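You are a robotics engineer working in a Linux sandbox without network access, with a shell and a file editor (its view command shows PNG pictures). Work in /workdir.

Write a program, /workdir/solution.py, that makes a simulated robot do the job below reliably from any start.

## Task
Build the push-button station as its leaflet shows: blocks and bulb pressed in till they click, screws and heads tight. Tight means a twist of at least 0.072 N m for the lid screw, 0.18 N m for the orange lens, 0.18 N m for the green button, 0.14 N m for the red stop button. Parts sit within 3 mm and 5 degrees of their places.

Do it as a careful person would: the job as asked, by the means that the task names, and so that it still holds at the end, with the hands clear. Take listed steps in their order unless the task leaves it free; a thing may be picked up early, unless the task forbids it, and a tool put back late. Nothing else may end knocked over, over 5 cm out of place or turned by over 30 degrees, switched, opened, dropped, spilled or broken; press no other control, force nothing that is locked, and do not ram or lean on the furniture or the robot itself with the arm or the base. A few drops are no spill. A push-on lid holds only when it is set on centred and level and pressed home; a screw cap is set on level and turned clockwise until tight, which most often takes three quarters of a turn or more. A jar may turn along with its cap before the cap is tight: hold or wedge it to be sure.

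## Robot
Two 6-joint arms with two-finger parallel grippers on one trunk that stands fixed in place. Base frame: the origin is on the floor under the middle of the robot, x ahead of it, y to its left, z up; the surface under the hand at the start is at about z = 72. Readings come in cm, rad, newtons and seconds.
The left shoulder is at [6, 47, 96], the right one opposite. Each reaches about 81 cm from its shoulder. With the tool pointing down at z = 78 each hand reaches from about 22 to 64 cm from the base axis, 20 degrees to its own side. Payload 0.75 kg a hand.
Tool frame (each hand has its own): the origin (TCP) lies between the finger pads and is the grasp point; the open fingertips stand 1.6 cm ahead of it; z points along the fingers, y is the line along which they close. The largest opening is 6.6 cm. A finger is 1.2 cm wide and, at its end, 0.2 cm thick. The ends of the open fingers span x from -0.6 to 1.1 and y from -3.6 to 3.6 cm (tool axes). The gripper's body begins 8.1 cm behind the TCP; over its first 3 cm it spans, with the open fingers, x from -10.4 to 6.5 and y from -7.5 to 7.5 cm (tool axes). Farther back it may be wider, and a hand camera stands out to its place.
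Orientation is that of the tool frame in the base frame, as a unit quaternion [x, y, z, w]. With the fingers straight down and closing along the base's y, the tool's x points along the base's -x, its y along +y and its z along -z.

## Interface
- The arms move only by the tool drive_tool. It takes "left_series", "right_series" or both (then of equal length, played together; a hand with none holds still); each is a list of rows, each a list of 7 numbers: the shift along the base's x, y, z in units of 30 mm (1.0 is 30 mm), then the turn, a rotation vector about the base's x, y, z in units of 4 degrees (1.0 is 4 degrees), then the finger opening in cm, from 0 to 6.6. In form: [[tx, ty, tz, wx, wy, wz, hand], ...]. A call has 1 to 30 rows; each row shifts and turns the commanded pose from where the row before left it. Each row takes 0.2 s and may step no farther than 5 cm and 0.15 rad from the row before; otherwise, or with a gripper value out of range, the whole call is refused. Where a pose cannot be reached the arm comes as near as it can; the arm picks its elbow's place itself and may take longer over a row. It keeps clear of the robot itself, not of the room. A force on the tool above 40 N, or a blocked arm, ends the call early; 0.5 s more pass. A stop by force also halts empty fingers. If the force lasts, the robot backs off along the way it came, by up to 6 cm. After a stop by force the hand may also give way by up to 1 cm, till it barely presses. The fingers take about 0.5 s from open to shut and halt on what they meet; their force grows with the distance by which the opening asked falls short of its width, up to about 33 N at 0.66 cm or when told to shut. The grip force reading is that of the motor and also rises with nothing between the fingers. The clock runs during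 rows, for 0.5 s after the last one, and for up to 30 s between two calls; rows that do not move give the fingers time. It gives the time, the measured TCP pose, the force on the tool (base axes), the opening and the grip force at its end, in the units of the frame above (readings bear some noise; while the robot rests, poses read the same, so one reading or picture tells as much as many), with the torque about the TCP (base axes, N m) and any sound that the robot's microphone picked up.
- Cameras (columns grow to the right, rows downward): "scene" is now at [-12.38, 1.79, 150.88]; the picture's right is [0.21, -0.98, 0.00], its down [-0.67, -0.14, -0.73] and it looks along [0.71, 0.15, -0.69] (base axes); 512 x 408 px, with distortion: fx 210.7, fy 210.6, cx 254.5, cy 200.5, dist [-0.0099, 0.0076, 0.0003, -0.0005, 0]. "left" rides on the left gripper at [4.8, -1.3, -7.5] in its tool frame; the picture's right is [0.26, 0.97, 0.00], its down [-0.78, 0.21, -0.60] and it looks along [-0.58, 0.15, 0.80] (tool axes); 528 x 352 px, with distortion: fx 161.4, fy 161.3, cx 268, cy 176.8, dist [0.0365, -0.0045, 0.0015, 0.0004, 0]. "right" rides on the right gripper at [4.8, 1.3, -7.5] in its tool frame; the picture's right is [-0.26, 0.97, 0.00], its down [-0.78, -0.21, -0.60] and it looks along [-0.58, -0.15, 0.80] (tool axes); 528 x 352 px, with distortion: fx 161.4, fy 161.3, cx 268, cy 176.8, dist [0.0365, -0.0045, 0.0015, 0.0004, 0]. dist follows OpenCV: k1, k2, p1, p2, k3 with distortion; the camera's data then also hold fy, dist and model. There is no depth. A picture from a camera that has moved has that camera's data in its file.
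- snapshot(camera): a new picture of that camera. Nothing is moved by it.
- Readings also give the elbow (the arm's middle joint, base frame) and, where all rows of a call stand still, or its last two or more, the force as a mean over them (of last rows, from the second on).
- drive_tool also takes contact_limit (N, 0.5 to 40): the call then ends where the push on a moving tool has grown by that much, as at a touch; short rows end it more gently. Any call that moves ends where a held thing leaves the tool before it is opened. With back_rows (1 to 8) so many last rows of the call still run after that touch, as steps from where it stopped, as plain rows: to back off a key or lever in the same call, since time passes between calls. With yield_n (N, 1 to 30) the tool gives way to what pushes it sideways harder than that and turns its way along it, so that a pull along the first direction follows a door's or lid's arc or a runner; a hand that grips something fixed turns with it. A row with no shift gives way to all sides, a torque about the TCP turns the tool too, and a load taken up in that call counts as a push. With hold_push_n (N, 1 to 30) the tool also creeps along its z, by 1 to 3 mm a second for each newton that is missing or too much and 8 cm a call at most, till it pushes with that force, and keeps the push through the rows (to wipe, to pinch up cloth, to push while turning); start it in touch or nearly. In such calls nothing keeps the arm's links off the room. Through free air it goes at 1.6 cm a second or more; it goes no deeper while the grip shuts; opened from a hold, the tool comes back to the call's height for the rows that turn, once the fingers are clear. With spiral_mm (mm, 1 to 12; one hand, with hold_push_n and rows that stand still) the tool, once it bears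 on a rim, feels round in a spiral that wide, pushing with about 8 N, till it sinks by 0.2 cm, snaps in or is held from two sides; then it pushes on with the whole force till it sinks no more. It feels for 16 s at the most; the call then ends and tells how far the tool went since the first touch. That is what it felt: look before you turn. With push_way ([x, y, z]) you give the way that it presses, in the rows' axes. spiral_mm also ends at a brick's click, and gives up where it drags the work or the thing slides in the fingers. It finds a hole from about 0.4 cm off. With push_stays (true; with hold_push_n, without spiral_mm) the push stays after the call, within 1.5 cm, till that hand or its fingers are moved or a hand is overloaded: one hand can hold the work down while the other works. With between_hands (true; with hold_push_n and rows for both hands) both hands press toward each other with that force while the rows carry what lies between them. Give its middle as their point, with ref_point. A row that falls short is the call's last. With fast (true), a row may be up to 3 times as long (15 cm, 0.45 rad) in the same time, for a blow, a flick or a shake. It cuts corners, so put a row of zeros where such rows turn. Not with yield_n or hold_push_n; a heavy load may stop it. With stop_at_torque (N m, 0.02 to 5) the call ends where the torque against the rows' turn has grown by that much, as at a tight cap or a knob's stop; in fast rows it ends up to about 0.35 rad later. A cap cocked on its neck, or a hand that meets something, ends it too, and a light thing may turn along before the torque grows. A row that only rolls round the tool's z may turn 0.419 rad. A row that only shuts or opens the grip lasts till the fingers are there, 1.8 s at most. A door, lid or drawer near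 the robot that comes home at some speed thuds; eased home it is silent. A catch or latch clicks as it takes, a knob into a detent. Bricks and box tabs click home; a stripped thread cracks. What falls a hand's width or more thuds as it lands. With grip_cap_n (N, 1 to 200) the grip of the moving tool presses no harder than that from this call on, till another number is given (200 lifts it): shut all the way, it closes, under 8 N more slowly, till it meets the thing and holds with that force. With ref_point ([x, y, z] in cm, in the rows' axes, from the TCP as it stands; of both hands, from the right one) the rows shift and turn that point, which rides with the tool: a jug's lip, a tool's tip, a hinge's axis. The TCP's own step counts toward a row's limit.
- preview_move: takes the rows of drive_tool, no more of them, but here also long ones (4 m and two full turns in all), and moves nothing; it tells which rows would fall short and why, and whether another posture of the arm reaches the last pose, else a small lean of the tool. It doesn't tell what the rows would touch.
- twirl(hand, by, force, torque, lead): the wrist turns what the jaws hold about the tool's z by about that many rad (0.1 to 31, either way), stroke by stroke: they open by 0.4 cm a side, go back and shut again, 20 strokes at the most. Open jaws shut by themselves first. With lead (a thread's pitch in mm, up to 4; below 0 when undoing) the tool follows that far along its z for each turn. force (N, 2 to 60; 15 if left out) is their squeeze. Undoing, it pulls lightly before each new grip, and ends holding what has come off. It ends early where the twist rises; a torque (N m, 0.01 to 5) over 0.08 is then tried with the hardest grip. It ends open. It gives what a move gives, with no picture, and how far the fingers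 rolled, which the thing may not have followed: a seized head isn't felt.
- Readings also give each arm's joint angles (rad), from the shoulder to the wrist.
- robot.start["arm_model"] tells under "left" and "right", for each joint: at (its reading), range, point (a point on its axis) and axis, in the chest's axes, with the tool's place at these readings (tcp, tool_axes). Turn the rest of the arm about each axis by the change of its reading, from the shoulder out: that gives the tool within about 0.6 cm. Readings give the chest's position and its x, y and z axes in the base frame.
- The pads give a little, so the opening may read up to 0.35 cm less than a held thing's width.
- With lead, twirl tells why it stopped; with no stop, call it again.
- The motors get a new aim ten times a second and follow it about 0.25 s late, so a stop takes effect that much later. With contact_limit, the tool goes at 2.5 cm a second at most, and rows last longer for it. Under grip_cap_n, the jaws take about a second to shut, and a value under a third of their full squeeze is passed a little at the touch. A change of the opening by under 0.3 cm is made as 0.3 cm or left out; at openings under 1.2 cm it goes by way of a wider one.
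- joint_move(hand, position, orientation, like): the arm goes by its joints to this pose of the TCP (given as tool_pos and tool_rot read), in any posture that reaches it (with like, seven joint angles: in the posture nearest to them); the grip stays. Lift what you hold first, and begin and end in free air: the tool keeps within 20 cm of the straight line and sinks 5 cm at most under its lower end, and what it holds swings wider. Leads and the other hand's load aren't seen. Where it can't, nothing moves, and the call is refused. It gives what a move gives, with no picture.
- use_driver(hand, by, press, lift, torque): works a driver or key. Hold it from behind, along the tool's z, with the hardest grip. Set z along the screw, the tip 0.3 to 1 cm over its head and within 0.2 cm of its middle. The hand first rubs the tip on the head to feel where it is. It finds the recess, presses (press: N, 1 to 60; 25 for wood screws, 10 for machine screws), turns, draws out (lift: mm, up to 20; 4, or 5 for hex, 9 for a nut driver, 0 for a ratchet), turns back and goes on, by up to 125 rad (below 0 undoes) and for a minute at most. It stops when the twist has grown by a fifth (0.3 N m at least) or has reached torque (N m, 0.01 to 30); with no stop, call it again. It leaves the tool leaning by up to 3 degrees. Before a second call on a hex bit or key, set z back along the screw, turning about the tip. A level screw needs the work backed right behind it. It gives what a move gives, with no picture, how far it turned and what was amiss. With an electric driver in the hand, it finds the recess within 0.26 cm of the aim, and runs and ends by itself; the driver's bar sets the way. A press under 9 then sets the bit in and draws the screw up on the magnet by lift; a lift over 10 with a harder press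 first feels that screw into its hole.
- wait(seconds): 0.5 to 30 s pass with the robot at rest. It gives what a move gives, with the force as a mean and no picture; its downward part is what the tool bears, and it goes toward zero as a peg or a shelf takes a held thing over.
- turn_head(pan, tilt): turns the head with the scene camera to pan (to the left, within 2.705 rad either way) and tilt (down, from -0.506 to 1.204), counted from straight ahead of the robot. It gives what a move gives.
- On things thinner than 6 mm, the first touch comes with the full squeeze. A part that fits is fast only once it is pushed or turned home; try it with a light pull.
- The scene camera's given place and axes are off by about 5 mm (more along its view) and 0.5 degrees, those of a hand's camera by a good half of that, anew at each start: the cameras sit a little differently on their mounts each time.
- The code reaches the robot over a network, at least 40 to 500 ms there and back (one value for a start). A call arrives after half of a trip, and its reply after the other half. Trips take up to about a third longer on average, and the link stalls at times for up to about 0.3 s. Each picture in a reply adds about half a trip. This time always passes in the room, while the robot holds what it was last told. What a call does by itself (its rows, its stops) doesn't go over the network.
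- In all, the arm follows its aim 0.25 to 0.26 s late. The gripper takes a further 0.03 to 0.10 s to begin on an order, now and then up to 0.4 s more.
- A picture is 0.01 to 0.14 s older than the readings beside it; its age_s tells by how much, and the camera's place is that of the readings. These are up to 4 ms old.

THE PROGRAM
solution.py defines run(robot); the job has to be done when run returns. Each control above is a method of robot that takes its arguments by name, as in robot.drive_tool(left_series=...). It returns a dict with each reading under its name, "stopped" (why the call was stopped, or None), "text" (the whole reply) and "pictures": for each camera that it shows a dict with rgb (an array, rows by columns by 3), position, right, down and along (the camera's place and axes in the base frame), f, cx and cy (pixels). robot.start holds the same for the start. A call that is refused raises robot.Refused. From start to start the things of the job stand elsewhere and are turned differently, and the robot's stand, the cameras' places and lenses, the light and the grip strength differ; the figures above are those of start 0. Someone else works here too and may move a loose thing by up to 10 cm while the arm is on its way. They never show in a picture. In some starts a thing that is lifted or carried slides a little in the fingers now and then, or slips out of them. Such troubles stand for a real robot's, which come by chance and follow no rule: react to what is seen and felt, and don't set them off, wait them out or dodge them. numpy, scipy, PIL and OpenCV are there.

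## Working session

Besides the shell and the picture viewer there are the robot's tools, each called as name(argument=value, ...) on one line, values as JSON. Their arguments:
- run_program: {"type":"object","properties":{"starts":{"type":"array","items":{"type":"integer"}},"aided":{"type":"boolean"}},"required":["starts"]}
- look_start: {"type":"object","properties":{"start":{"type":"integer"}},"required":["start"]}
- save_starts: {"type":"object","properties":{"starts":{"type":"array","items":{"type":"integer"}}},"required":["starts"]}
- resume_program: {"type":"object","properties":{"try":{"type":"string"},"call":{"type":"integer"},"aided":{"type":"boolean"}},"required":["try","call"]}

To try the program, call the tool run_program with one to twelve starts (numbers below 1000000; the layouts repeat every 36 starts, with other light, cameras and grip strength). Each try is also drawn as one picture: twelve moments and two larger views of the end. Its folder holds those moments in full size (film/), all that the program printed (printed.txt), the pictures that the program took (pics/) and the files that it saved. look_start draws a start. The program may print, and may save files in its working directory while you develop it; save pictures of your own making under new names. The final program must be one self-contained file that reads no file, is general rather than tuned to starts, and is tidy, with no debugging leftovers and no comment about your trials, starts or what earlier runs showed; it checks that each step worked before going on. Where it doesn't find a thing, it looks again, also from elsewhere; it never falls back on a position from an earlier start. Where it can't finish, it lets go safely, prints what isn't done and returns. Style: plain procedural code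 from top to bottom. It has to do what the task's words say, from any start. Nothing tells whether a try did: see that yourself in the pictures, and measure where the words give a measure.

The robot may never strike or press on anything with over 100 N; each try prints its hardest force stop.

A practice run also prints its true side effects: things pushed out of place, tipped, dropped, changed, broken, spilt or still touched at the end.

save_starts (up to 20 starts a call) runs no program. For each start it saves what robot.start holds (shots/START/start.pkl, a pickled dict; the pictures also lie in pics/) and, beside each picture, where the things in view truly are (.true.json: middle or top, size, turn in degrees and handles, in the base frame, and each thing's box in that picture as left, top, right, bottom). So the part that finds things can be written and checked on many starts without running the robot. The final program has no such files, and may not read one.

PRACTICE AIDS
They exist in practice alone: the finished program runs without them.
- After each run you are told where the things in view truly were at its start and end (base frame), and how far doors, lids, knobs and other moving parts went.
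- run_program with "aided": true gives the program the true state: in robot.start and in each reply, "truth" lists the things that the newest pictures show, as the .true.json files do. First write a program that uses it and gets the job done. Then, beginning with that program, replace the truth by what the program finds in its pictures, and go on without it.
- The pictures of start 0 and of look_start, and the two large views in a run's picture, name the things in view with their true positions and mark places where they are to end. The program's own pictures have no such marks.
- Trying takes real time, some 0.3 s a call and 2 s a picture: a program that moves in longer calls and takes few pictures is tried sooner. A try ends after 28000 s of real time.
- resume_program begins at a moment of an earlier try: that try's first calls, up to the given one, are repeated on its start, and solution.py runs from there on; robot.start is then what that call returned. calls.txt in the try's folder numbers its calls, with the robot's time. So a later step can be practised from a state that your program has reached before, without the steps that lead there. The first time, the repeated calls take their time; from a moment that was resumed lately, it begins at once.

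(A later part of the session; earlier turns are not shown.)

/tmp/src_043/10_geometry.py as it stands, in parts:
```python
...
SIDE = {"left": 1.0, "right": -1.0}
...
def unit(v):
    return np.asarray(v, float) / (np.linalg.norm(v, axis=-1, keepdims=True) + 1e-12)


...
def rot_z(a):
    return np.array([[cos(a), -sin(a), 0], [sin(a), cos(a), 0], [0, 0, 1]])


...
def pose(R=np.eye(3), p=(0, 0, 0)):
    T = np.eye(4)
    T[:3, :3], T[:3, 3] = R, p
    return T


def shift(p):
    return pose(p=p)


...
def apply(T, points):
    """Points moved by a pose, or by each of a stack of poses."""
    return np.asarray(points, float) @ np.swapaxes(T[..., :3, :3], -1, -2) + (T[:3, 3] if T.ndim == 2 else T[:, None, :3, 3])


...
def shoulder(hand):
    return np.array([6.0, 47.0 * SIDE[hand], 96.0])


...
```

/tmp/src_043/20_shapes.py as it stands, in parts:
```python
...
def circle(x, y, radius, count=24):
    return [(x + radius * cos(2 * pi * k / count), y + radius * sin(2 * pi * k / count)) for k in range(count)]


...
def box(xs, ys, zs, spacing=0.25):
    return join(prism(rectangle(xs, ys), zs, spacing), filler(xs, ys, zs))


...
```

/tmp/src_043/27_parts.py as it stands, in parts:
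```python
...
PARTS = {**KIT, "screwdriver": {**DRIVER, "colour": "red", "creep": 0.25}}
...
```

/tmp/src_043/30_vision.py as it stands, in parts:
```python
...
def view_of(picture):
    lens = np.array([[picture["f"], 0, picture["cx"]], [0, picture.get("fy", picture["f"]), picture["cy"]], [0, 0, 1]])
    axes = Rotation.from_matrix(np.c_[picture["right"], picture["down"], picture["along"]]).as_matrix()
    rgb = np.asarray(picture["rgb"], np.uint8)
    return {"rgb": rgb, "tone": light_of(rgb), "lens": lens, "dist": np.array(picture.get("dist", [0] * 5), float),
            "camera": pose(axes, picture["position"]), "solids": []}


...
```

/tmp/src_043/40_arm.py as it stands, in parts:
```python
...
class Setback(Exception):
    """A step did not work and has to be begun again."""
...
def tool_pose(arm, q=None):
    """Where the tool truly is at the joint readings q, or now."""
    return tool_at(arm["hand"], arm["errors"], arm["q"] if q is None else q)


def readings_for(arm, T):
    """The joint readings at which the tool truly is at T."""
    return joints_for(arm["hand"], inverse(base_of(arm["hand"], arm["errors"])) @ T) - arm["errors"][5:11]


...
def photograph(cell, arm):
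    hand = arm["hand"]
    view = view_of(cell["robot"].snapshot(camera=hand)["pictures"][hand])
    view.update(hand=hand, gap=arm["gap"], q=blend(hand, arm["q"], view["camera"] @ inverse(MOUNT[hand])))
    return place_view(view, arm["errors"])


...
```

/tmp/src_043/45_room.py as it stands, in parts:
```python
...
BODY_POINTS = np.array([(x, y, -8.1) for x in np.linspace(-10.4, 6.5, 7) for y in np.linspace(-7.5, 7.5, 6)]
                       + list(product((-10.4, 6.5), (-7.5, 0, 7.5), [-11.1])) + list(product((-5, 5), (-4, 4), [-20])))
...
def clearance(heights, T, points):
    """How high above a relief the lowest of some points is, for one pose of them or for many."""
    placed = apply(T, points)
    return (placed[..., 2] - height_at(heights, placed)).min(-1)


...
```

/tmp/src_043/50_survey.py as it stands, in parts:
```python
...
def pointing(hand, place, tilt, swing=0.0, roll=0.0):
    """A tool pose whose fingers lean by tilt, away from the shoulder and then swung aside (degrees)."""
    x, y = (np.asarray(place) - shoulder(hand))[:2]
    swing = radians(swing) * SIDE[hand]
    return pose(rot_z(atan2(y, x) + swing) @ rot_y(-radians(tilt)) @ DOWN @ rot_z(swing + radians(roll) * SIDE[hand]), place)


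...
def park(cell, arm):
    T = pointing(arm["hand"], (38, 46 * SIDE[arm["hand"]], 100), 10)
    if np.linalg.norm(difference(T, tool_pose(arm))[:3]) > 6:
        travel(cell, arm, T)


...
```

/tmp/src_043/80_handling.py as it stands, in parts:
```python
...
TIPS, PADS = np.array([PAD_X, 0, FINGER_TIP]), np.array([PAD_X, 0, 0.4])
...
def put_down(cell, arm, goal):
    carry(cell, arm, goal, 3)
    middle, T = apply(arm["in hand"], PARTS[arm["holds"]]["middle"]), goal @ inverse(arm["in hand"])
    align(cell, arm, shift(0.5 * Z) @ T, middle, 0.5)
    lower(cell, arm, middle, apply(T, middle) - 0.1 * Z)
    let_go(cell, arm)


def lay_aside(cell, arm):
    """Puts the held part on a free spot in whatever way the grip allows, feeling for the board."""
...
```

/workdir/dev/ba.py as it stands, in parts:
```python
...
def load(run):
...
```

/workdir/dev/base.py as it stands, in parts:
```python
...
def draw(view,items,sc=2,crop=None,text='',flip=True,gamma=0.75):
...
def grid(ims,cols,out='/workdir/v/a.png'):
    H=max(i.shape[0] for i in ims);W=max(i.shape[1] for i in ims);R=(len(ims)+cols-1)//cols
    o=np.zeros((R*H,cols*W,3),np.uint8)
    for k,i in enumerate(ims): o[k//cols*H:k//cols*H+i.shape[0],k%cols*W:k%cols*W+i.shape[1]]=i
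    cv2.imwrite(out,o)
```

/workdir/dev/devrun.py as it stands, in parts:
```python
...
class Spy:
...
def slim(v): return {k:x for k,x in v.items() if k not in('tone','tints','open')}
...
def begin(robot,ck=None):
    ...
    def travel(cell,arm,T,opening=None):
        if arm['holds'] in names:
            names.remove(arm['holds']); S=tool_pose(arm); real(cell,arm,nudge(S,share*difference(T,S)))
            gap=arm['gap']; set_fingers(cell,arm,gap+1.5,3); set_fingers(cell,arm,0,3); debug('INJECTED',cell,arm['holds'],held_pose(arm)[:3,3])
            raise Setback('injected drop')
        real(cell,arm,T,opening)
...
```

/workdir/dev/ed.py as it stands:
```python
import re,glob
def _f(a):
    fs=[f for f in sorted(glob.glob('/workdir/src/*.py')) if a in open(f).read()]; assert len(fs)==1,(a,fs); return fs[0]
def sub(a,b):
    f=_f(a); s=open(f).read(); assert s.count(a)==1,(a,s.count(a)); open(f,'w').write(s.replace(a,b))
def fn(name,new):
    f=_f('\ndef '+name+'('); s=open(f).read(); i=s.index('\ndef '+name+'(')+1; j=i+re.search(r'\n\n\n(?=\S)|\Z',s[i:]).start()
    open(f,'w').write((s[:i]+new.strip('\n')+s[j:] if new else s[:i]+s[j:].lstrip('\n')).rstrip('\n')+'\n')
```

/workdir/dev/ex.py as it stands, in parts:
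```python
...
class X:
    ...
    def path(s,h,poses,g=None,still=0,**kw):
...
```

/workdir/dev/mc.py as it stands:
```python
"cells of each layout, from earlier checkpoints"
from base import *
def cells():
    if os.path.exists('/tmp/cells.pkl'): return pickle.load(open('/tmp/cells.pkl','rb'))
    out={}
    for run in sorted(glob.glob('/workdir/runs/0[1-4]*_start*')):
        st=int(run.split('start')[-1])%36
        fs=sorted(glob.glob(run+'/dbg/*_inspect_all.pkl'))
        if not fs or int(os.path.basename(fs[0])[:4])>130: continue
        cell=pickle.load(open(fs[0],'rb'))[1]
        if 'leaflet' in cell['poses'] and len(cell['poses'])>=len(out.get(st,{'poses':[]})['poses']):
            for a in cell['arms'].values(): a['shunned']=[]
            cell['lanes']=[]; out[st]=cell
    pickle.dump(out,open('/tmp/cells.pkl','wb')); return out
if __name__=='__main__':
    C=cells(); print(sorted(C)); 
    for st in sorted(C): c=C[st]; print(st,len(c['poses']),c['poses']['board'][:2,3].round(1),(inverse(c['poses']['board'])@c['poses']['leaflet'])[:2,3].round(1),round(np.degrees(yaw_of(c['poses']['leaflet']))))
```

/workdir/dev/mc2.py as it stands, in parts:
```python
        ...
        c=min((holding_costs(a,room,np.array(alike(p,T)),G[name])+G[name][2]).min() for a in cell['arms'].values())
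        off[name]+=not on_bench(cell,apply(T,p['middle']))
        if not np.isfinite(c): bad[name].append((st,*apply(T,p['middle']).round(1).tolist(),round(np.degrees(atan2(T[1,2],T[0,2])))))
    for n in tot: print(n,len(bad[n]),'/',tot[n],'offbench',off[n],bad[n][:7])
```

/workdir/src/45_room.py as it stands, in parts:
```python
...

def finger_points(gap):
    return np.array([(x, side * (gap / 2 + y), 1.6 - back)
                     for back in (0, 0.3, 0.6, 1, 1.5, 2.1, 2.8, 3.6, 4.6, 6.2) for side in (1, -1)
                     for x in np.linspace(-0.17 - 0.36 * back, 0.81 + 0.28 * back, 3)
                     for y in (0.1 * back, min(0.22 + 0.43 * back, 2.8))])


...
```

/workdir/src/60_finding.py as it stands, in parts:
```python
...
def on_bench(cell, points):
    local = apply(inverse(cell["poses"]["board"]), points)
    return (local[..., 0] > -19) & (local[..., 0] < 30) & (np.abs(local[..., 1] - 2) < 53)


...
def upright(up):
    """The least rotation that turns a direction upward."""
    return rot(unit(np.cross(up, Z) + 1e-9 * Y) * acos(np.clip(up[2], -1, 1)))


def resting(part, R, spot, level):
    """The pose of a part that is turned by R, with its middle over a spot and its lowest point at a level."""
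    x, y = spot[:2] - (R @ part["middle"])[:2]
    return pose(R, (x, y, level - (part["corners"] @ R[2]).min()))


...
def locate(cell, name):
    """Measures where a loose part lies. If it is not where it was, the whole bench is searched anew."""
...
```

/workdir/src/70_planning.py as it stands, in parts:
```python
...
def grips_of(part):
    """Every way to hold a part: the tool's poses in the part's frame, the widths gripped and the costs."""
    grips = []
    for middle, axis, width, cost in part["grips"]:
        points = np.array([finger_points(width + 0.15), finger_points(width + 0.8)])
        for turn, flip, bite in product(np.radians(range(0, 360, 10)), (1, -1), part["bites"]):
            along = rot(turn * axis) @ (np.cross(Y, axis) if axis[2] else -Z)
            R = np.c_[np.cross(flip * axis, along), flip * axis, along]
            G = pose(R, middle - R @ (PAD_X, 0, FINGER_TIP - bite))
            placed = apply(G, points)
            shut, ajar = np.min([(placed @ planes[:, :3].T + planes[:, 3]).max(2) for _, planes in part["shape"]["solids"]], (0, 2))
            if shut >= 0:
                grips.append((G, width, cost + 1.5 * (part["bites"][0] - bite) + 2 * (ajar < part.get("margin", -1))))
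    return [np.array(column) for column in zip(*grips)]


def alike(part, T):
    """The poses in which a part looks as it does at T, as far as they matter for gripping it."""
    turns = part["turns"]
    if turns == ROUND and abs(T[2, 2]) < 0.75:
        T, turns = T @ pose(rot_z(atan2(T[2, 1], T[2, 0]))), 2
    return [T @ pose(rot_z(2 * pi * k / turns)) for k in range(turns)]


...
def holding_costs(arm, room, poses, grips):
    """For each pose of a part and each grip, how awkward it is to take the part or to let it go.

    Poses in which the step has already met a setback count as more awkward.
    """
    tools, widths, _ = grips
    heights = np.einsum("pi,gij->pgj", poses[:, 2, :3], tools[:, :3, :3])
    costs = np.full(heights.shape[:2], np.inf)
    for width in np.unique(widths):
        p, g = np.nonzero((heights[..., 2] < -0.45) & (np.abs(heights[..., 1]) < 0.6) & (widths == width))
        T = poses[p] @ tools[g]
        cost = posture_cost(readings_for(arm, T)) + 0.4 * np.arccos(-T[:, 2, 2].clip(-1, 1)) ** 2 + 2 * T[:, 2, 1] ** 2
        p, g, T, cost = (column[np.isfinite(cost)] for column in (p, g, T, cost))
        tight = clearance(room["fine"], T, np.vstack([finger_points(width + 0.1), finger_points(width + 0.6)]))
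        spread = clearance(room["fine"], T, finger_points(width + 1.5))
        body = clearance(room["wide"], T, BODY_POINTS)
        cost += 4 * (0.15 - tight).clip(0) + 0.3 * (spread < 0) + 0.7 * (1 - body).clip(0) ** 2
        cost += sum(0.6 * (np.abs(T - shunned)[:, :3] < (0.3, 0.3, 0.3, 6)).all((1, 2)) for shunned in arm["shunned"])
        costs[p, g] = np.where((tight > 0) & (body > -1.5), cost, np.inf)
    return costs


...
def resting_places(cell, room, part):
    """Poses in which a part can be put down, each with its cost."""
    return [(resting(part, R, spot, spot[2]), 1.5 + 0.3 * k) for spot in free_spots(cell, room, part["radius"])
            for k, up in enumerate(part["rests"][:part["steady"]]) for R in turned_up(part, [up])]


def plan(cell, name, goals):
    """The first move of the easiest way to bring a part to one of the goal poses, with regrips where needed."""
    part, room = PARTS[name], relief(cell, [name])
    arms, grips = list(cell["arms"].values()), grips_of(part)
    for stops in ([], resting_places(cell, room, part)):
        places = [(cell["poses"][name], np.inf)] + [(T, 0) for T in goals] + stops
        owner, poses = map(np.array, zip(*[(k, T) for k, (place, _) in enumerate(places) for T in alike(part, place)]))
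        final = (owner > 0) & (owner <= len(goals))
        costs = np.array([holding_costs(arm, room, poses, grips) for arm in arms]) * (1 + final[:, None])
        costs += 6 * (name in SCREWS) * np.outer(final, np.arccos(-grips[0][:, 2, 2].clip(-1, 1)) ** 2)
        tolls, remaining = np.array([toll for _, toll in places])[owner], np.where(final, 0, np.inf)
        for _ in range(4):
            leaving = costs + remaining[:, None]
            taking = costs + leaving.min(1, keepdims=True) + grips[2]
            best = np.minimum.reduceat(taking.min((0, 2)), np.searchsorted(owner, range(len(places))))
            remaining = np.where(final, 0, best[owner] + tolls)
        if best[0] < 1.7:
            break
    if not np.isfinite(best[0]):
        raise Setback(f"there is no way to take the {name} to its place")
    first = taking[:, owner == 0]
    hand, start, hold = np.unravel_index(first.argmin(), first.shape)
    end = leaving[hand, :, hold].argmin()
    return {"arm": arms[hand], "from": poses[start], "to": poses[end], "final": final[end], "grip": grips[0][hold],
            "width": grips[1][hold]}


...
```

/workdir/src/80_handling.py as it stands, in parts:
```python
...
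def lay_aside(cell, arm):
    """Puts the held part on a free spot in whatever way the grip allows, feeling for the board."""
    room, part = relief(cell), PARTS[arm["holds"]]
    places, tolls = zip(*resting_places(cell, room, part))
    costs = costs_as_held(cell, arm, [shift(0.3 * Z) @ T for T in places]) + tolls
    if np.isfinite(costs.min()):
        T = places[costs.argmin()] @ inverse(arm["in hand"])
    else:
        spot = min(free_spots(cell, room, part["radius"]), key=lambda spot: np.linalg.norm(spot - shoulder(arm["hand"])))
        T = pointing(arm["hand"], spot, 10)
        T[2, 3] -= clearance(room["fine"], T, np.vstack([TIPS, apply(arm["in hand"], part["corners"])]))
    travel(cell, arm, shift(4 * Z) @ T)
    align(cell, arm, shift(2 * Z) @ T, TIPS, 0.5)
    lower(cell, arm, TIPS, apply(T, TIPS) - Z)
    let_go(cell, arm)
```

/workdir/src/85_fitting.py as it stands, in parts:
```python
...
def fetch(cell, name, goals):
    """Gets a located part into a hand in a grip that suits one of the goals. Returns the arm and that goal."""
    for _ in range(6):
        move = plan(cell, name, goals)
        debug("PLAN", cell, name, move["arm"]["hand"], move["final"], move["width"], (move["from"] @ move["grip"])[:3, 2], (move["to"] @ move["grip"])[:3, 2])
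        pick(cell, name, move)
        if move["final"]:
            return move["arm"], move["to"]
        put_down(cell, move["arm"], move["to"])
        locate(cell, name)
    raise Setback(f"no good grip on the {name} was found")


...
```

```bash
cd /workdir/dev; python - <<'EOF'
from base import *
ims=[]
for st in (0,5):
    s=pickle.load(open(f'/workdir/shots/{st}/start.pkl','rb'))
    for cam,hand in (('scene','left'),('left','right'),('right','left')):
        v=view_of(s['pictures'][cam]); T=pose(Rotation.from_quat(s[hand+'_tool_rot']).as_matrix(),s[hand+'_tool_pos'])
        sh={**box((-10.4,6.5),(-7.5,7.5),(-11.1,-8.1),1.0),'solids':[]}
        ims.append(draw(v,[(sh,T)],sc=4 if cam=='scene' else 2,crop=(apply(T,(0,0,-8)),60 if cam=='scene' else 120),gamma=.5))
grid(ims,3)
EOF
```

```text
(no output)
```

View /workdir/v/a.png

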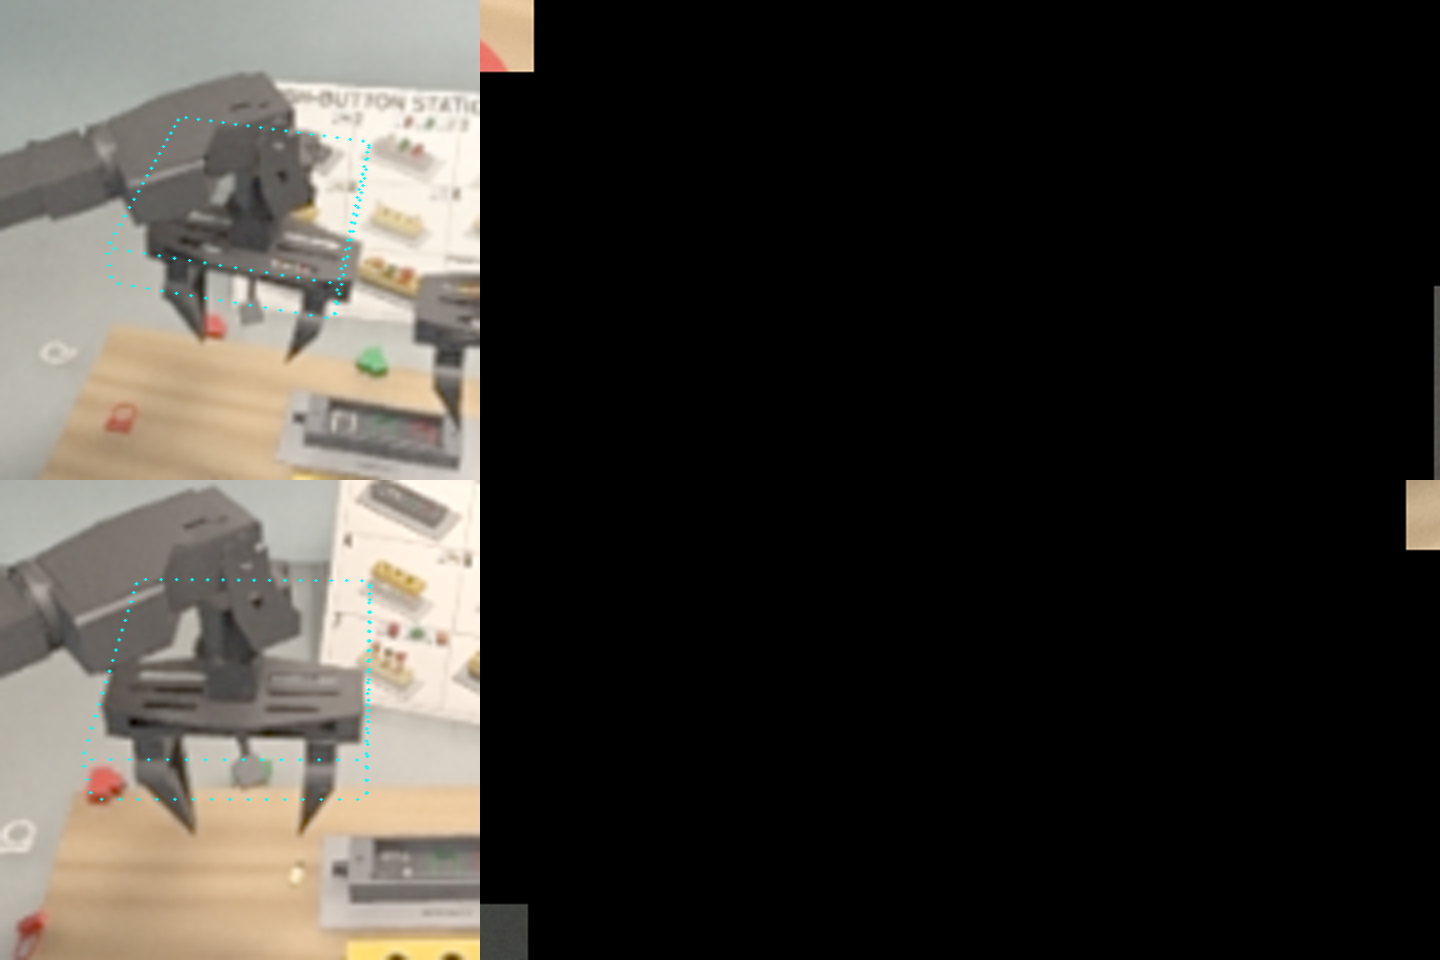

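```bash
cd /workdir; cp solution.py /tmp/solution_043.py; cat > solution.py <<'EOF'
import sys; sys.path.insert(0,'/workdir/dev')
from devrun import *
def run(robot):
    cell=begin(robot); L,R=cell['arms']['left'],cell['arms']['right']; out=[]
    travel(cell,R,pointing('right',(36,-8,104),75))
    for roll in (0,60,120,170,-60,-120):
        travel(cell,L,pointing('left',(46,8,92),0,0,roll))
        v=photograph(cell,R); out.append((slim(v),tool_pose(L)))
    pickle.dump(out,open('g.pkl','wb'))
EOF
```

```text
(no output)
```

run_program(starts=[0], aided=true)

```text
start 0: the program crashed; ended at 11 s after 3 calls; force stops 0; side effects: none; picture: runs/044_start0/film.png
truly, at the start (base frame, cm): station lid middle [38.8, 0.0, 74.8], turned -90.0 degrees; white legend plate middle [56.5, 42.4, 72.4], turned -24.0 degrees; black legend plate middle [36.6, 15.8, 73.3], turned 177.0 degrees; red legend plate middle [47.6, 30.5, 73.3], turned -90.0 degrees; white lamp block middle [35.3, 26.2, 73.8], turned 158.0 degrees; green switch block middle [61.7, 2.7, 73.8], turned -10.0 degrees; red switch block middle [65.0, 23.9, 72.9], turned 177.0 degrees; pilot bulb middle [39.7, 10.9, 73.5], turned -71.0 degrees; lid screw middle [47.3, -16.8, 74.9], turned -90.0 degrees; lid screw middle [47.3, -21.2, 74.9], turned -90.0 degrees; orange lens middle [32.5, -30.6, 74.2], turned 160.0 degrees; green button middle [30.2, -12.9, 73.8], turned -150.0 degrees; red stop button middle [32.1, -21.5, 74.3], turned -164.0 degrees; button kit board middle [46.3, 0.0, 73.6], turned -90.0 degrees; station case middle [50.3, 0.0, 74.8], turned -90.0 degrees
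truly, at the end (base frame, cm): station lid middle [38.8, 0.0, 74.8], turned -90.0 degrees; white legend plate middle [56.5, 42.4, 72.4], turned -24.0 degrees; black legend plate middle [36.6, 15.8, 73.3], turned 177.0 degrees; red legend plate middle [47.6, 30.5, 73.3], turned -90.0 degrees; white lamp block middle [35.3, 26.2, 73.8], turned 158.0 degrees; green switch block middle [61.7, 2.7, 73.8], turned -10.0 degrees; red switch block middle [65.0, 23.9, 72.9], turned 177.0 degrees; pilot bulb middle [39.7, 10.9, 73.5], turned -71.0 degrees; lid screw middle [47.3, -16.8, 74.9], turned -90.0 degrees; lid screw middle [47.3, -21.2, 74.9], turned -90.0 degrees; orange lens middle [32.5, -30.6, 74.2], turned 160.0 degrees; green button middle [30.2, -12.9, 73.8], turned -150.0 degrees; red stop button middle [32.1, -21.5, 74.3], turned -164.0 degrees; button kit board middle [46.3, 0.0, 73.6], turned -90.0 degrees; station case middle [50.3, 0.0, 74.8], turned -90.0 degrees; red screwdriver middle [55.3, -24.5, 74.4], turned 90.0 degrees
Traceback (most recent call last):
  File "solution.py", line 5, in run
    travel(cell,R,pointing('right',(36,-8,104),75))
    ~~~~~~^^^^^^^^^^^^^^^^^^^^^^^^^^^^^^^^^^^^^^^^^
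  File "/workdir/src/45_room.py", line 77, in travel
    follow(cell, arm, [*path, end], opening)
    ~~~~~~^^^^^^^^^^^^^^^^^^^^^^^^^^^^^^^^^^
  File "/workdir/src/40_arm.py", line 128, in follow
    send(cell, arm, aims_along(arm, path, push), opening)
    ~~~~^^^^^^^^^^^^^^^^^^^^^^^^^^^^^^^^^^^^^^^^^^^^^^^^^
  File "/workdir/src/40_arm.py", line 115, in send
    raise Setback(f"the {arm['hand']} arm stopped: {stop}")
base.Setback: the right arm stopped: out of reach
```

```bash
cd /workdir/dev; python - <<'EOF'
from base import *
out=pickle.load(open(sorted(glob.glob('/workdir/runs/*_start0/g.pkl'))[-1],'rb'))
sh={**box((-10.4,6.5),(-7.5,7.5),(-11.1,-8.1),1.0),'solids':[]}
grid([draw(v,[(sh,T)],sc=2,crop=(apply(T,(0,0,-8)),120),gamma=.5) for v,T in out],3)
EOF
```

```text
Traceback (most recent call last):
  File "<stdin>", line 2, in <module>
IndexError: list index out of range
```

View /workdir/v/a.png

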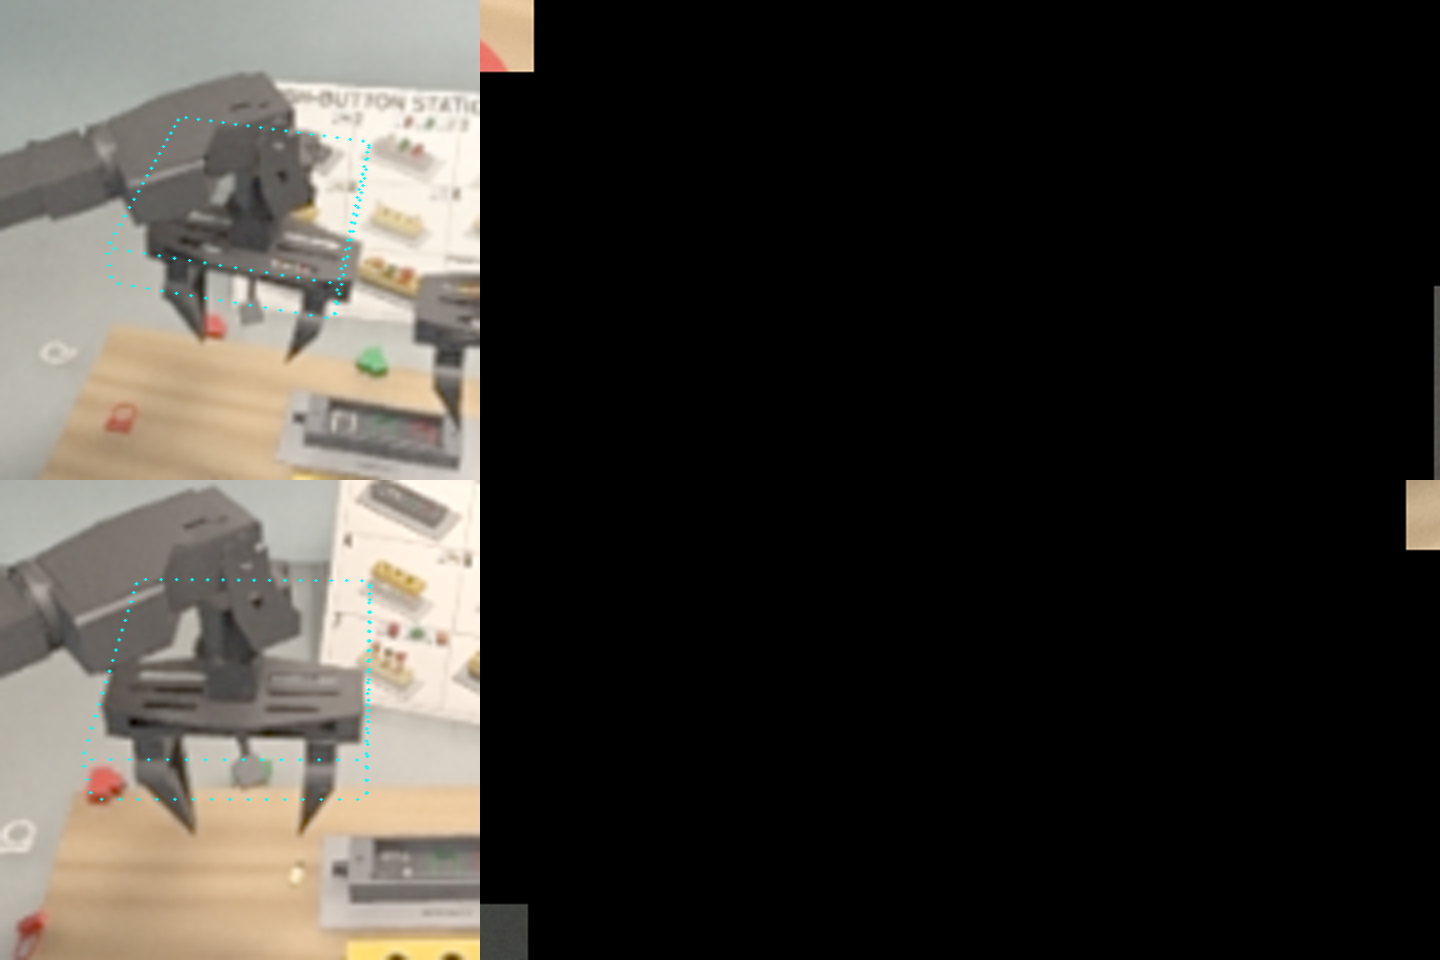

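```bash
cd /workdir; cat > solution.py <<'EOF'
import sys; sys.path.insert(0,'/workdir/dev')
from devrun import *
def run(robot):
    cell=begin(robot); L,R=cell['arms']['left'],cell['arms']['right']; out=[]
    park(cell,R); robot.turn_head(pan=0.25,tilt=0.85)
    for roll in (0,45,90,135,170,-45):
        travel(cell,L,pointing('left',(18,4,112),40,0,roll))
        v=view_of(robot.snapshot(camera='scene')['pictures']['scene']); out.append((slim(v),tool_pose(L)))
    pickle.dump(out,open('g.pkl','wb'))
EOF
```

```text
(no output)
```

run_program(starts=[0], aided=true)

```text
start 0: the program ran to its end; ended at 28 s after 16 calls; force stops 0; side effects: none; picture: runs/045_start0/film.png
truly, at the start (base frame, cm): station lid middle [38.8, 0.0, 74.8], turned -90.0 degrees; white legend plate middle [56.5, 42.4, 72.4], turned -24.0 degrees; black legend plate middle [36.6, 15.8, 73.3], turned 177.0 degrees; red legend plate middle [47.6, 30.5, 73.3], turned -90.0 degrees; white lamp block middle [35.3, 26.2, 73.8], turned 158.0 degrees; green switch block middle [61.7, 2.7, 73.8], turned -10.0 degrees; red switch block middle [65.0, 23.9, 72.9], turned 177.0 degrees; pilot bulb middle [39.7, 10.9, 73.5], turned -71.0 degrees; lid screw middle [47.3, -16.8, 74.9], turned -90.0 degrees; lid screw middle [47.3, -21.2, 74.9], turned -90.0 degrees; orange lens middle [32.5, -30.6, 74.2], turned 160.0 degrees; green button middle [30.2, -12.9, 73.8], turned -150.0 degrees; red stop button middle [32.1, -21.5, 74.3], turned -164.0 degrees; button kit board middle [46.3, 0.0, 73.6], turned -90.0 degrees; station case middle [50.3, 0.0, 74.8], turned -90.0 degrees
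truly, at the end (base frame, cm): station lid middle [38.8, 0.0, 74.8], turned -90.0 degrees; white legend plate middle [56.5, 42.4, 72.4], turned -24.0 degrees; black legend plate middle [36.6, 15.8, 73.3], turned 177.0 degrees; red legend plate middle [47.6, 30.5, 73.3], turned -90.0 degrees; white lamp block middle [35.3, 26.2, 73.8], turned 158.0 degrees; green switch block middle [61.7, 2.7, 73.8], turned -10.0 degrees; red switch block middle [65.0, 23.9, 72.9], turned 177.0 degrees; pilot bulb middle [39.7, 10.9, 73.5], turned -71.0 degrees; lid screw middle [47.3, -16.8, 74.9], turned -90.0 degrees; lid screw middle [47.3, -21.2, 74.9], turned -90.0 degrees; orange lens middle [32.5, -30.6, 74.2], turned 160.0 degrees; green button middle [30.2, -12.9, 73.8], turned -150.0 degrees; red stop button middle [32.1, -21.5, 74.3], turned -164.0 degrees; red screwdriver middle [55.3, -24.5, 74.4], turned 90.0 degrees
```

```bash
cd /workdir/dev; python - <<'EOF'
from base import *
out=pickle.load(open(sorted(glob.glob('/workdir/runs/*_start0/g.pkl'))[-1],'rb'))
sh={**box((-10.4,6.5),(-7.5,7.5),(-11.1,-8.1),1.0),'solids':[]}
grid([draw(v,[(sh,T)],sc=3,crop=(apply(T,(0,0,-10)),80),gamma=.5) for v,T in out],3)
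EOF
```

```text
(no output)
```

View /workdir/v/a.png

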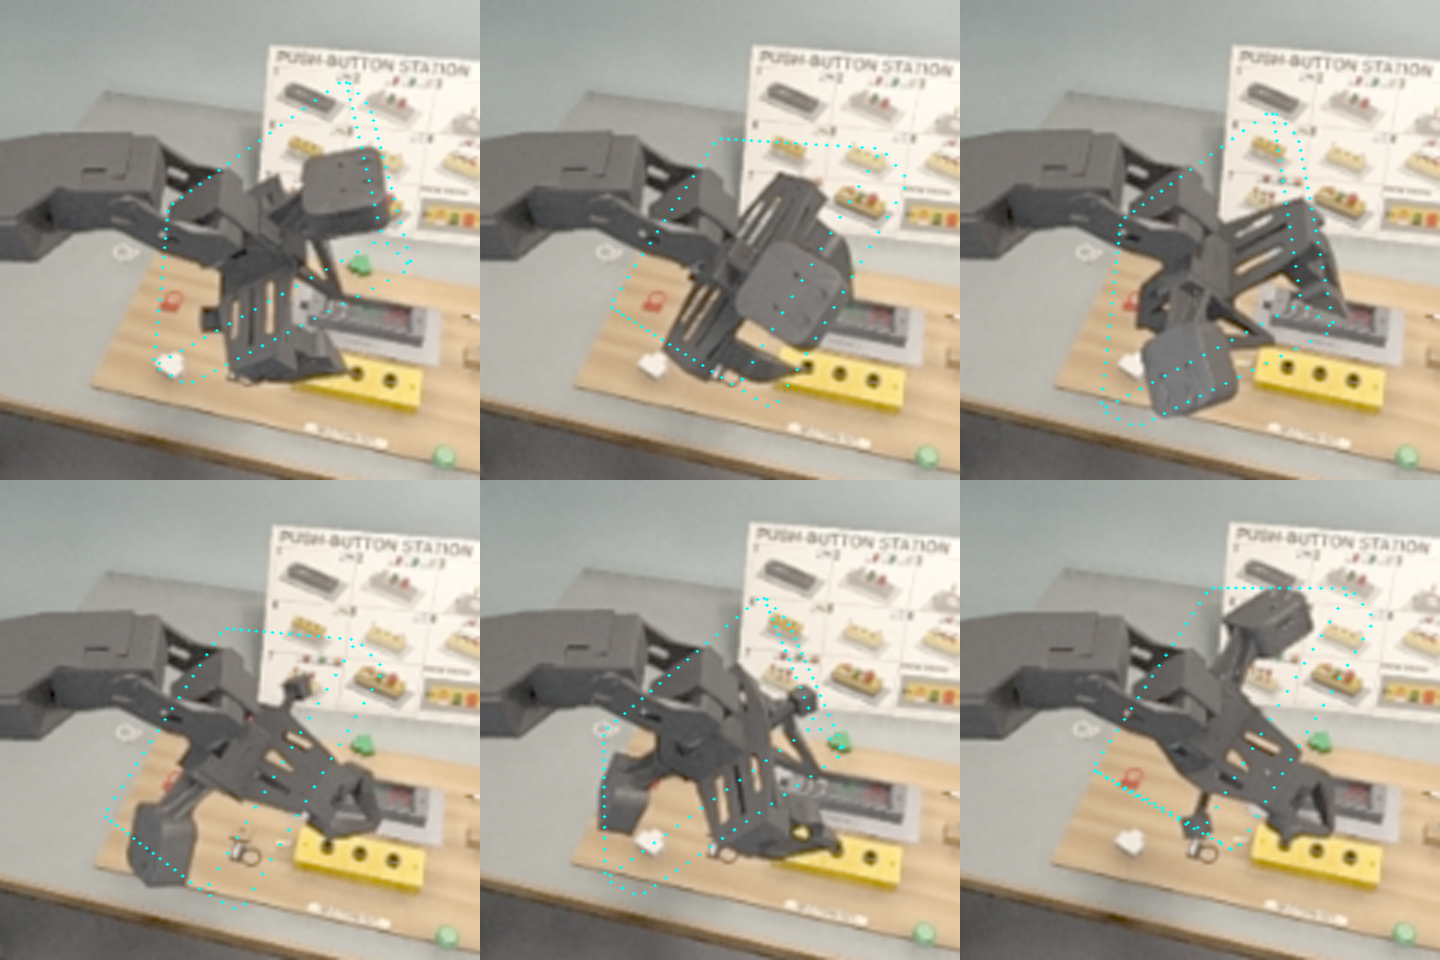

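```bash
cd /workdir/dev; cat > f1.py <<'EOF'
"pictures of a run without trace: run t0 t1 [cols] [step]"
from base import *
def shots(run):
    calls=[l.split() for l in open(f'/workdir/runs/{run}/calls.txt') if l.split()[0].isdigit()]
    snaps=[(int(c[0]),float(c[1])) for c in calls if c[3]=='snapshot']
    fs=sorted(glob.glob(f'/workdir/runs/{run}/pics/*.png'),key=lambda f:int(os.path.basename(f).split('_')[0]))
    fs=[f for f in fs if int(os.path.basename(f).split('_')[0])>0]
    assert len(fs)==len(snaps),(len(fs),len(snaps))
    return [(n,t,f,json.load(open(f[:-4]+'.json'))) for (n,t),f in zip(snaps,fs)]
def vw(s): return view_of({**s[3],'rgb':cv2.imread(s[2])[...,::-1].copy()})
if __name__=='__main__':
    S=[s for s in shots(sys.argv[1]) if float(sys.argv[2])<=s[1]<=float(sys.argv[3])][::int(sys.argv[5]) if len(sys.argv)>5 else 1]; cols=int(sys.argv[4]) if len(sys.argv)>4 else 4
    grid([cv2.resize(draw(vw(s),[],sc=1,text=f'{s[0]} {s[1]:.0f}s {s[2][-9:-4]}'),(1500//cols,1000//cols),interpolation=cv2.INTER_AREA) for s in S],cols)
EOF
python - <<'EOF'
from f1 import *
for s in shots('043_start53'):
    if 130<s[1]<480: print(s[0],s[1],s[2][-9:-4],np.round(s[3]['position']),end=' | ')
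EOF
```

```text
68 142.5 _left [18.  0. 87.] | 70 146.1 _left [23.  6. 90.] | 72 150.0 _left [32.  9. 85.] | 74 157.7 _left [26.  1. 87.] | 85 175.0 _left [25.  1. 87.] | 87 178.0 _left [38. 20. 87.] | 95 190.7 _left [34. 14. 85.] | 97 194.5 _left [36. 22. 87.] | 99 198.3 _left [42. 28. 86.] | 101 201.7 _left [48. 29. 80.] | 108 209.8 _left [47. 28. 80.] | 111 217.8 _left [46.  1. 90.] | 113 220.4 _left [46.  1. 87.] | 121 232.8 _left [46.  2. 86.] | 130 246.7 _left [38. -4. 88.] | 132 250.1 _left [40.  4. 89.] | 134 253.8 _left [49.  8. 89.] | 136 259.7 _left [51.  9. 85.] | 138 263.1 _left [51. 17. 87.] | 140 266.8 _left [57. 24. 85.] | 142 272.4 _left [50. 18. 84.] | 151 285.2 _left [50. 18. 84.] | 153 289.4 _left [42. 26. 83.] | 165 308.4 _left [34. 14. 85.] | 167 312.2 _left [36. 22. 87.] | 169 316.0 _left [42. 27. 85.] | 171 319.1 _left [45. 31. 80.] | 179 329.5 _left [45. 29. 80.] | 182 338.4 _left [47. -3. 90.] | 186 346.0 _left [46. -3. 87.] | 194 358.4 _left [46. -3. 86.] | 204 373.4 _left [36. -7. 88.] | 206 377.1 _left [40.  1. 89.] | 208 380.7 _left [48.  5. 87.] | 210 387.1 _left [49.  2. 82.] | 212 390.9 _left [51. 10. 84.] | 214 394.8 _left [58. 16. 82.] | 216 403.6 _left [52. 27. 84.] | 218 407.3 _left [50. 35. 86.] | 220 410.9 _left [53. 43. 85.] | 222 420.1 _left [50.  9. 82.] | 226 427.0 _left [49.  1. 83.] | 228 430.9 _left [51. 10. 84.] | 230 434.9 _left [58. 16. 82.] | 233 446.8 _left [ 25.  34. 100.] | 235 449.8 _left [ 41.  40. 100.] | 237 453.6 _left [47. 30. 99.] | 239 456.0 _left [48. 16. 98.] | 241 458.3 _left [43.  4. 96.] | 243 461.8 _left [40. 20. 99.] | 245 465.0 _left [24. 16. 99.] | 247 468.5 _left [24. -3. 99.] | 249 471.3 _left [39. -0. 94.] | 251 475.8 _left [40. -2. 92.] | 
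```

```bash
cd /workdir/dev; python - <<'EOF'
from f1 import *
S={s[0]:s for s in shots('043_start53')}
grid([cv2.resize(draw(vw(S[n]),[],sc=1,text=str(n)),(375,250),interpolation=cv2.INTER_AREA) for n in (138,206,210,212,214,222,226,228)],4)
EOF
```

```text
(no output)
```

View /workdir/v/a.png

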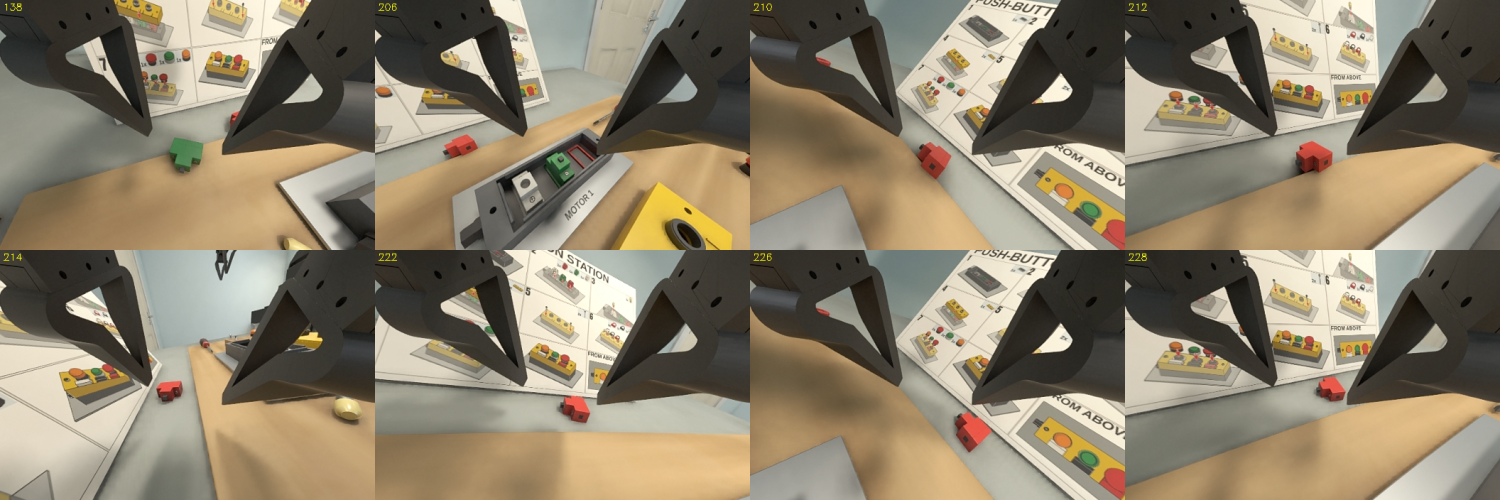

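```bash
cd /workdir/dev; python - <<'EOF'
from ed import *
sub('''

def finger_points(gap):''','''
RAIL_AND_CAMERAS = np.array([*product((-2.3, 2.3), np.linspace(-7.8, 7.8, 6), (-6.7, -11.1)),
                             *product(np.linspace(-10.6, 6.5, 7), (-2.5, 2.5), (-7.6, -11.1))])


def finger_points(gap):''')
sub('''        body = clearance(room["wide"], T, BODY_POINTS)
        cost += 4 * (0.15 - tight).clip(0) + 0.3 * (spread < 0) + 0.7 * (1 - body).clip(0) ** 2
''','''        body, rail = (clearance(room["wide"], T, points) for points in (BODY_POINTS, RAIL_AND_CAMERAS))
        cost += 4 * (0.15 - tight).clip(0) + 0.3 * (spread < 0) + 0.7 * ((1 - body).clip(0, 1.5) ** 2 + (1.5 - rail).clip(0) ** 2)
''')
sub('(tight > 0) & (body > -1.5)','(tight > 0) & (rail > -0.3)')
sub('''(np.cross(Y, axis) if axis[2] else -Z)''','''(unit(np.cross(Y, axis)) if abs(axis[2]) > 1e-6 else -Z)''')
sub('''def alike(part, T):''','''def rough_grips(part, T):
    """Grips from all round on a part that lies at T, each by the two spots that stand out farthest."""
    grips = []
    for axis in np.c_[circle(0, 0, 1, 36)[:18], np.zeros(18)] @ T[:3, :3]:
        spans = part["corners"] @ axis
        a, b = (part["corners"][np.abs(spans - end) < 0.1].mean(0) for end in (spans.min(), spans.max()))
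        grips.append(((a + b) / 2, axis, np.ptp(spans), 3 * np.linalg.norm(np.cross(unit(a - b), axis))))
    return grips_of({**part, "grips": grips, "bites": (0.5, 0.25, 0.6 - part["lying height"])})


def alike(part, T):''')
EOF
python - <<'EOF'
import re
s=open('/workdir/dev/mc2.py').read()
s=s.replace("""        off[name]+=not on_bench(cell,apply(T,p['middle']))
""","""        if not on_bench(cell,apply(T,p['middle'])): tot[name]-=1; continue
        if not np.isfinite(c):
            off[name]+=1; g=rough_grips(p,T); c=min((holding_costs(a,room,T[None],g)+g[2]).min() for a in cell['arms'].values())
""").replace("'offbench'","'rough'").replace("round(np.degrees(atan2(T[1,2],T[0,2])))","round(min(hypot(*(apply(T,p['middle'])-shoulder(h))[:2]) for h in SIDE),1)").replace("bad[n][:7]","sorted(bad[n],key=lambda b:b[-1])[:9]")
open('/workdir/dev/mc2.py','w').write(s)
EOF
time python mc2.py 12
```

```text
white lamp block 0 / 302 rough 0 []
green switch block 29 / 336 rough 46 [(6, 64.9, 6.4, 72.9, 71.5), (5, 67.4, 8.5, 72.9, 72.5), (3, 66.1, 6.0, 72.9, 72.8), (5, 68.5, 9.6, 72.9, 72.9), (12, 76.9, 28.9, 72.9, 73.2), (5, 70.6, 11.5, 72.9, 73.7), (4, 63.8, 0.3, 72.9, 74.3), (25, 65.5, 2.4, 72.9, 74.4), (12, 77.2, 24.8, 72.9, 74.6)]
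red switch block 2 / 336 rough 9 [(12, 76.5, 24.2, 72.9, 74.0), (6, 65.1, 1.2, 72.9, 74.7)]
bulb 5 / 315 rough 31 [(18, 23.4, -18.1, 72.6, 33.7), (9, 23.2, -7.3, 72.6, 43.3), (9, 23.7, -6.3, 72.6, 44.4), (24, 28.4, -1.6, 73.5, 50.6), (5, 57.5, 2.7, 73.5, 67.9)]
lid 0 / 331 rough 0 []
black plate 5 / 300 rough 5 [(26, 22.1, 7.1, 72.4, 43.1), (26, 22.3, 6.2, 72.4, 43.9), (33, 22.4, -4.9, 72.4, 45.2), (33, 22.3, 4.5, 72.4, 45.5), (33, 22.4, -0.1, 72.4, 49.6)]
white plate 0 / 312 rough 8 []
red plate 0 / 336 rough 0 []
green button 0 / 248 rough 13 []
orange lens 0 / 249 rough 14 []
red stop button 0 / 187 rough 4 []
screwdriver 0 / 324 rough 8 []
real	2m7.668s
user	2m1.850s
sys	0m2.815s
```

```bash
cd /workdir/dev; python - <<'EOF'
from ed import *
sub('''    """The first move of the easiest way to bring a part to one of the goal poses, with regrips where needed."""
''','''    """The first move of the easiest way to bring a part to one of the goal poses, with regrips where needed."""
''')
sub('''    if not np.isfinite(best[0]):
        raise Setback(f"there is no way to take the {name} to its place")
''','''    if not np.isfinite(best[0]):
        return rough_move(cell, room, name)
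''')
sub('''def plan(cell, name, goals):''','''def rough_move(cell, room, name):
    """A move that only gets a part away from where it lies in a corner or at the end of the arms' reach."""
    arms, T = list(cell["arms"].values()), alike(PARTS[name], cell["poses"][name])[0]
    grips = rough_grips(PARTS[name], T)
    costs = np.vstack([holding_costs(arm, room, T[None], grips) for arm in arms]) + grips[2]
    if not np.isfinite(costs.min()):
        raise Setback(f"there is no way to take the {name}")
    hand, hold = np.unravel_index(costs.argmin(), costs.shape)
    return {"arm": arms[hand], "from": T, "to": None, "final": False, "grip": grips[0][hold], "width": grips[1][hold]}


def plan(cell, name, goals):''')
sub('''        put_down(cell, move["arm"], move["to"])
        locate(cell, name)''','''        if move["to"] is None:
            lay_aside(cell, move["arm"])
        else:
            put_down(cell, move["arm"], move["to"])
        locate(cell, name)''')
sub('''    places, tolls = zip(*resting_places(cell, room, part))
''','''    places, tolls = zip(*[(T, toll) for place, toll in resting_places(cell, room, part) for T in alike(part, place)])
''')
EOF
cat > mc4.py <<'EOF'
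from mc2 import *
def show(cell,name,T):
    cell['poses'][name]=T; p=PARTS[name]; t0=time.process_time()
    try:
        m=plan(cell,name,[cell['poses']['case']@shift(p['place'])@shift(.1*Z)]); t=m['from']@m['grip']
        print(name,m['arm']['hand'],'rough' if m['to'] is None else m['final'],round(m['width'],2),'z',t[:3,2],'y',t[:3,1],'tips',apply(t,TIPS)-apply(T,p['middle']),readings_for(m['arm'],t),round(time.process_time()-t0,1))
    except Setback as e: print(e)
C=cells(); name='red switch block'; p=PARTS[name]
for yaw in range(74,434,45): show(C[17],name,resting(p,rot_z(radians(yaw))@upright(Y),np.array([62.1,0.3,0]),72))
name='bulb'; p=PARTS[name]; b=C[9]['poses']['board']
for d in (1.2,.9,.62): show(C[9],name,resting(p,rot_z(radians(1))@upright(X),apply(b,(-4.8,37+d,0)),72))
b=C[17]['poses']['board']
for yaw in (75,255,105,90): show(C[17],name,resting(p,rot_z(radians(yaw))@upright(X),apply(b,(-17.4,7.8,0)),72))
EOF
python mc4.py
```

```text
red switch block left False 4.24 z [ 0.537 -0.547 -0.643] y [ 0.713  0.701 -0.   ] tips [-0.638  0.073 -0.18 ] [ 0.668  1.2    0.881  0.39   0.24  -0.512] 2.3
red switch block right rough 4.3 z [ 0.492  0.587 -0.643] y [-0.766  0.643  0.   ] tips [-0.904 -0.62   0.244] [ 0.668  1.184  0.897  0.687  0.224 -0.872] 2.9
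red switch block left rough 4.35 z [ 0.492 -0.587 -0.643] y [0.766 0.643 0.   ] tips [-0.846  0.281  0.244] [ 0.645  1.186  0.895  0.644  0.288 -0.823] 2.9
there is no way to take the red switch block
red switch block right rough 4.34 z [ 0.492  0.587 -0.643] y [-0.766  0.643 -0.   ] tips [-0.407 -0.991  0.244] [ 0.658  1.191  0.88   0.688  0.236 -0.878] 2.8
red switch block left rough 4.36 z [ 0.663 -0.383 -0.643] y [ 0.5    0.866 -0.   ] tips [-0.639  0.845  0.244] [ 0.736  1.177  0.916 -0.749  0.278  0.82 ] 2.7
there is no way to take the red switch block
red switch block left False 4.24 z [ 0.653 -0.4   -0.643] y [ 0.522  0.853 -0.   ] tips [-0.215  0.605 -0.18 ] [ 0.726  1.205  0.872 -0.634  0.272  0.683] 2.3
bulb left rough 2.57 z [ 0. -0. -1.] y [ 1.  0. -0.] tips [ 0.   0.  -0.5] [ 0.157  0.431  2.263 -0.055  0.457 -1.411] 0.7
bulb left rough 2.57 z [ 0. -0. -1.] y [ 1.  0. -0.] tips [ 0.   0.  -0.5] [ 0.167  0.432  2.262 -0.055  0.458 -1.401] 0.7
bulb left rough 2.57 z [ 0.    -0.5   -0.866] y [-1. -0.  0.] tips [0.    0.03  0.052] [-0.191  0.519  2.24   0.81   0.705  0.62 ] 0.7
there is no way to take the bulb
there is no way to take the bulb
there is no way to take the bulb
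there is no way to take the bulb
```

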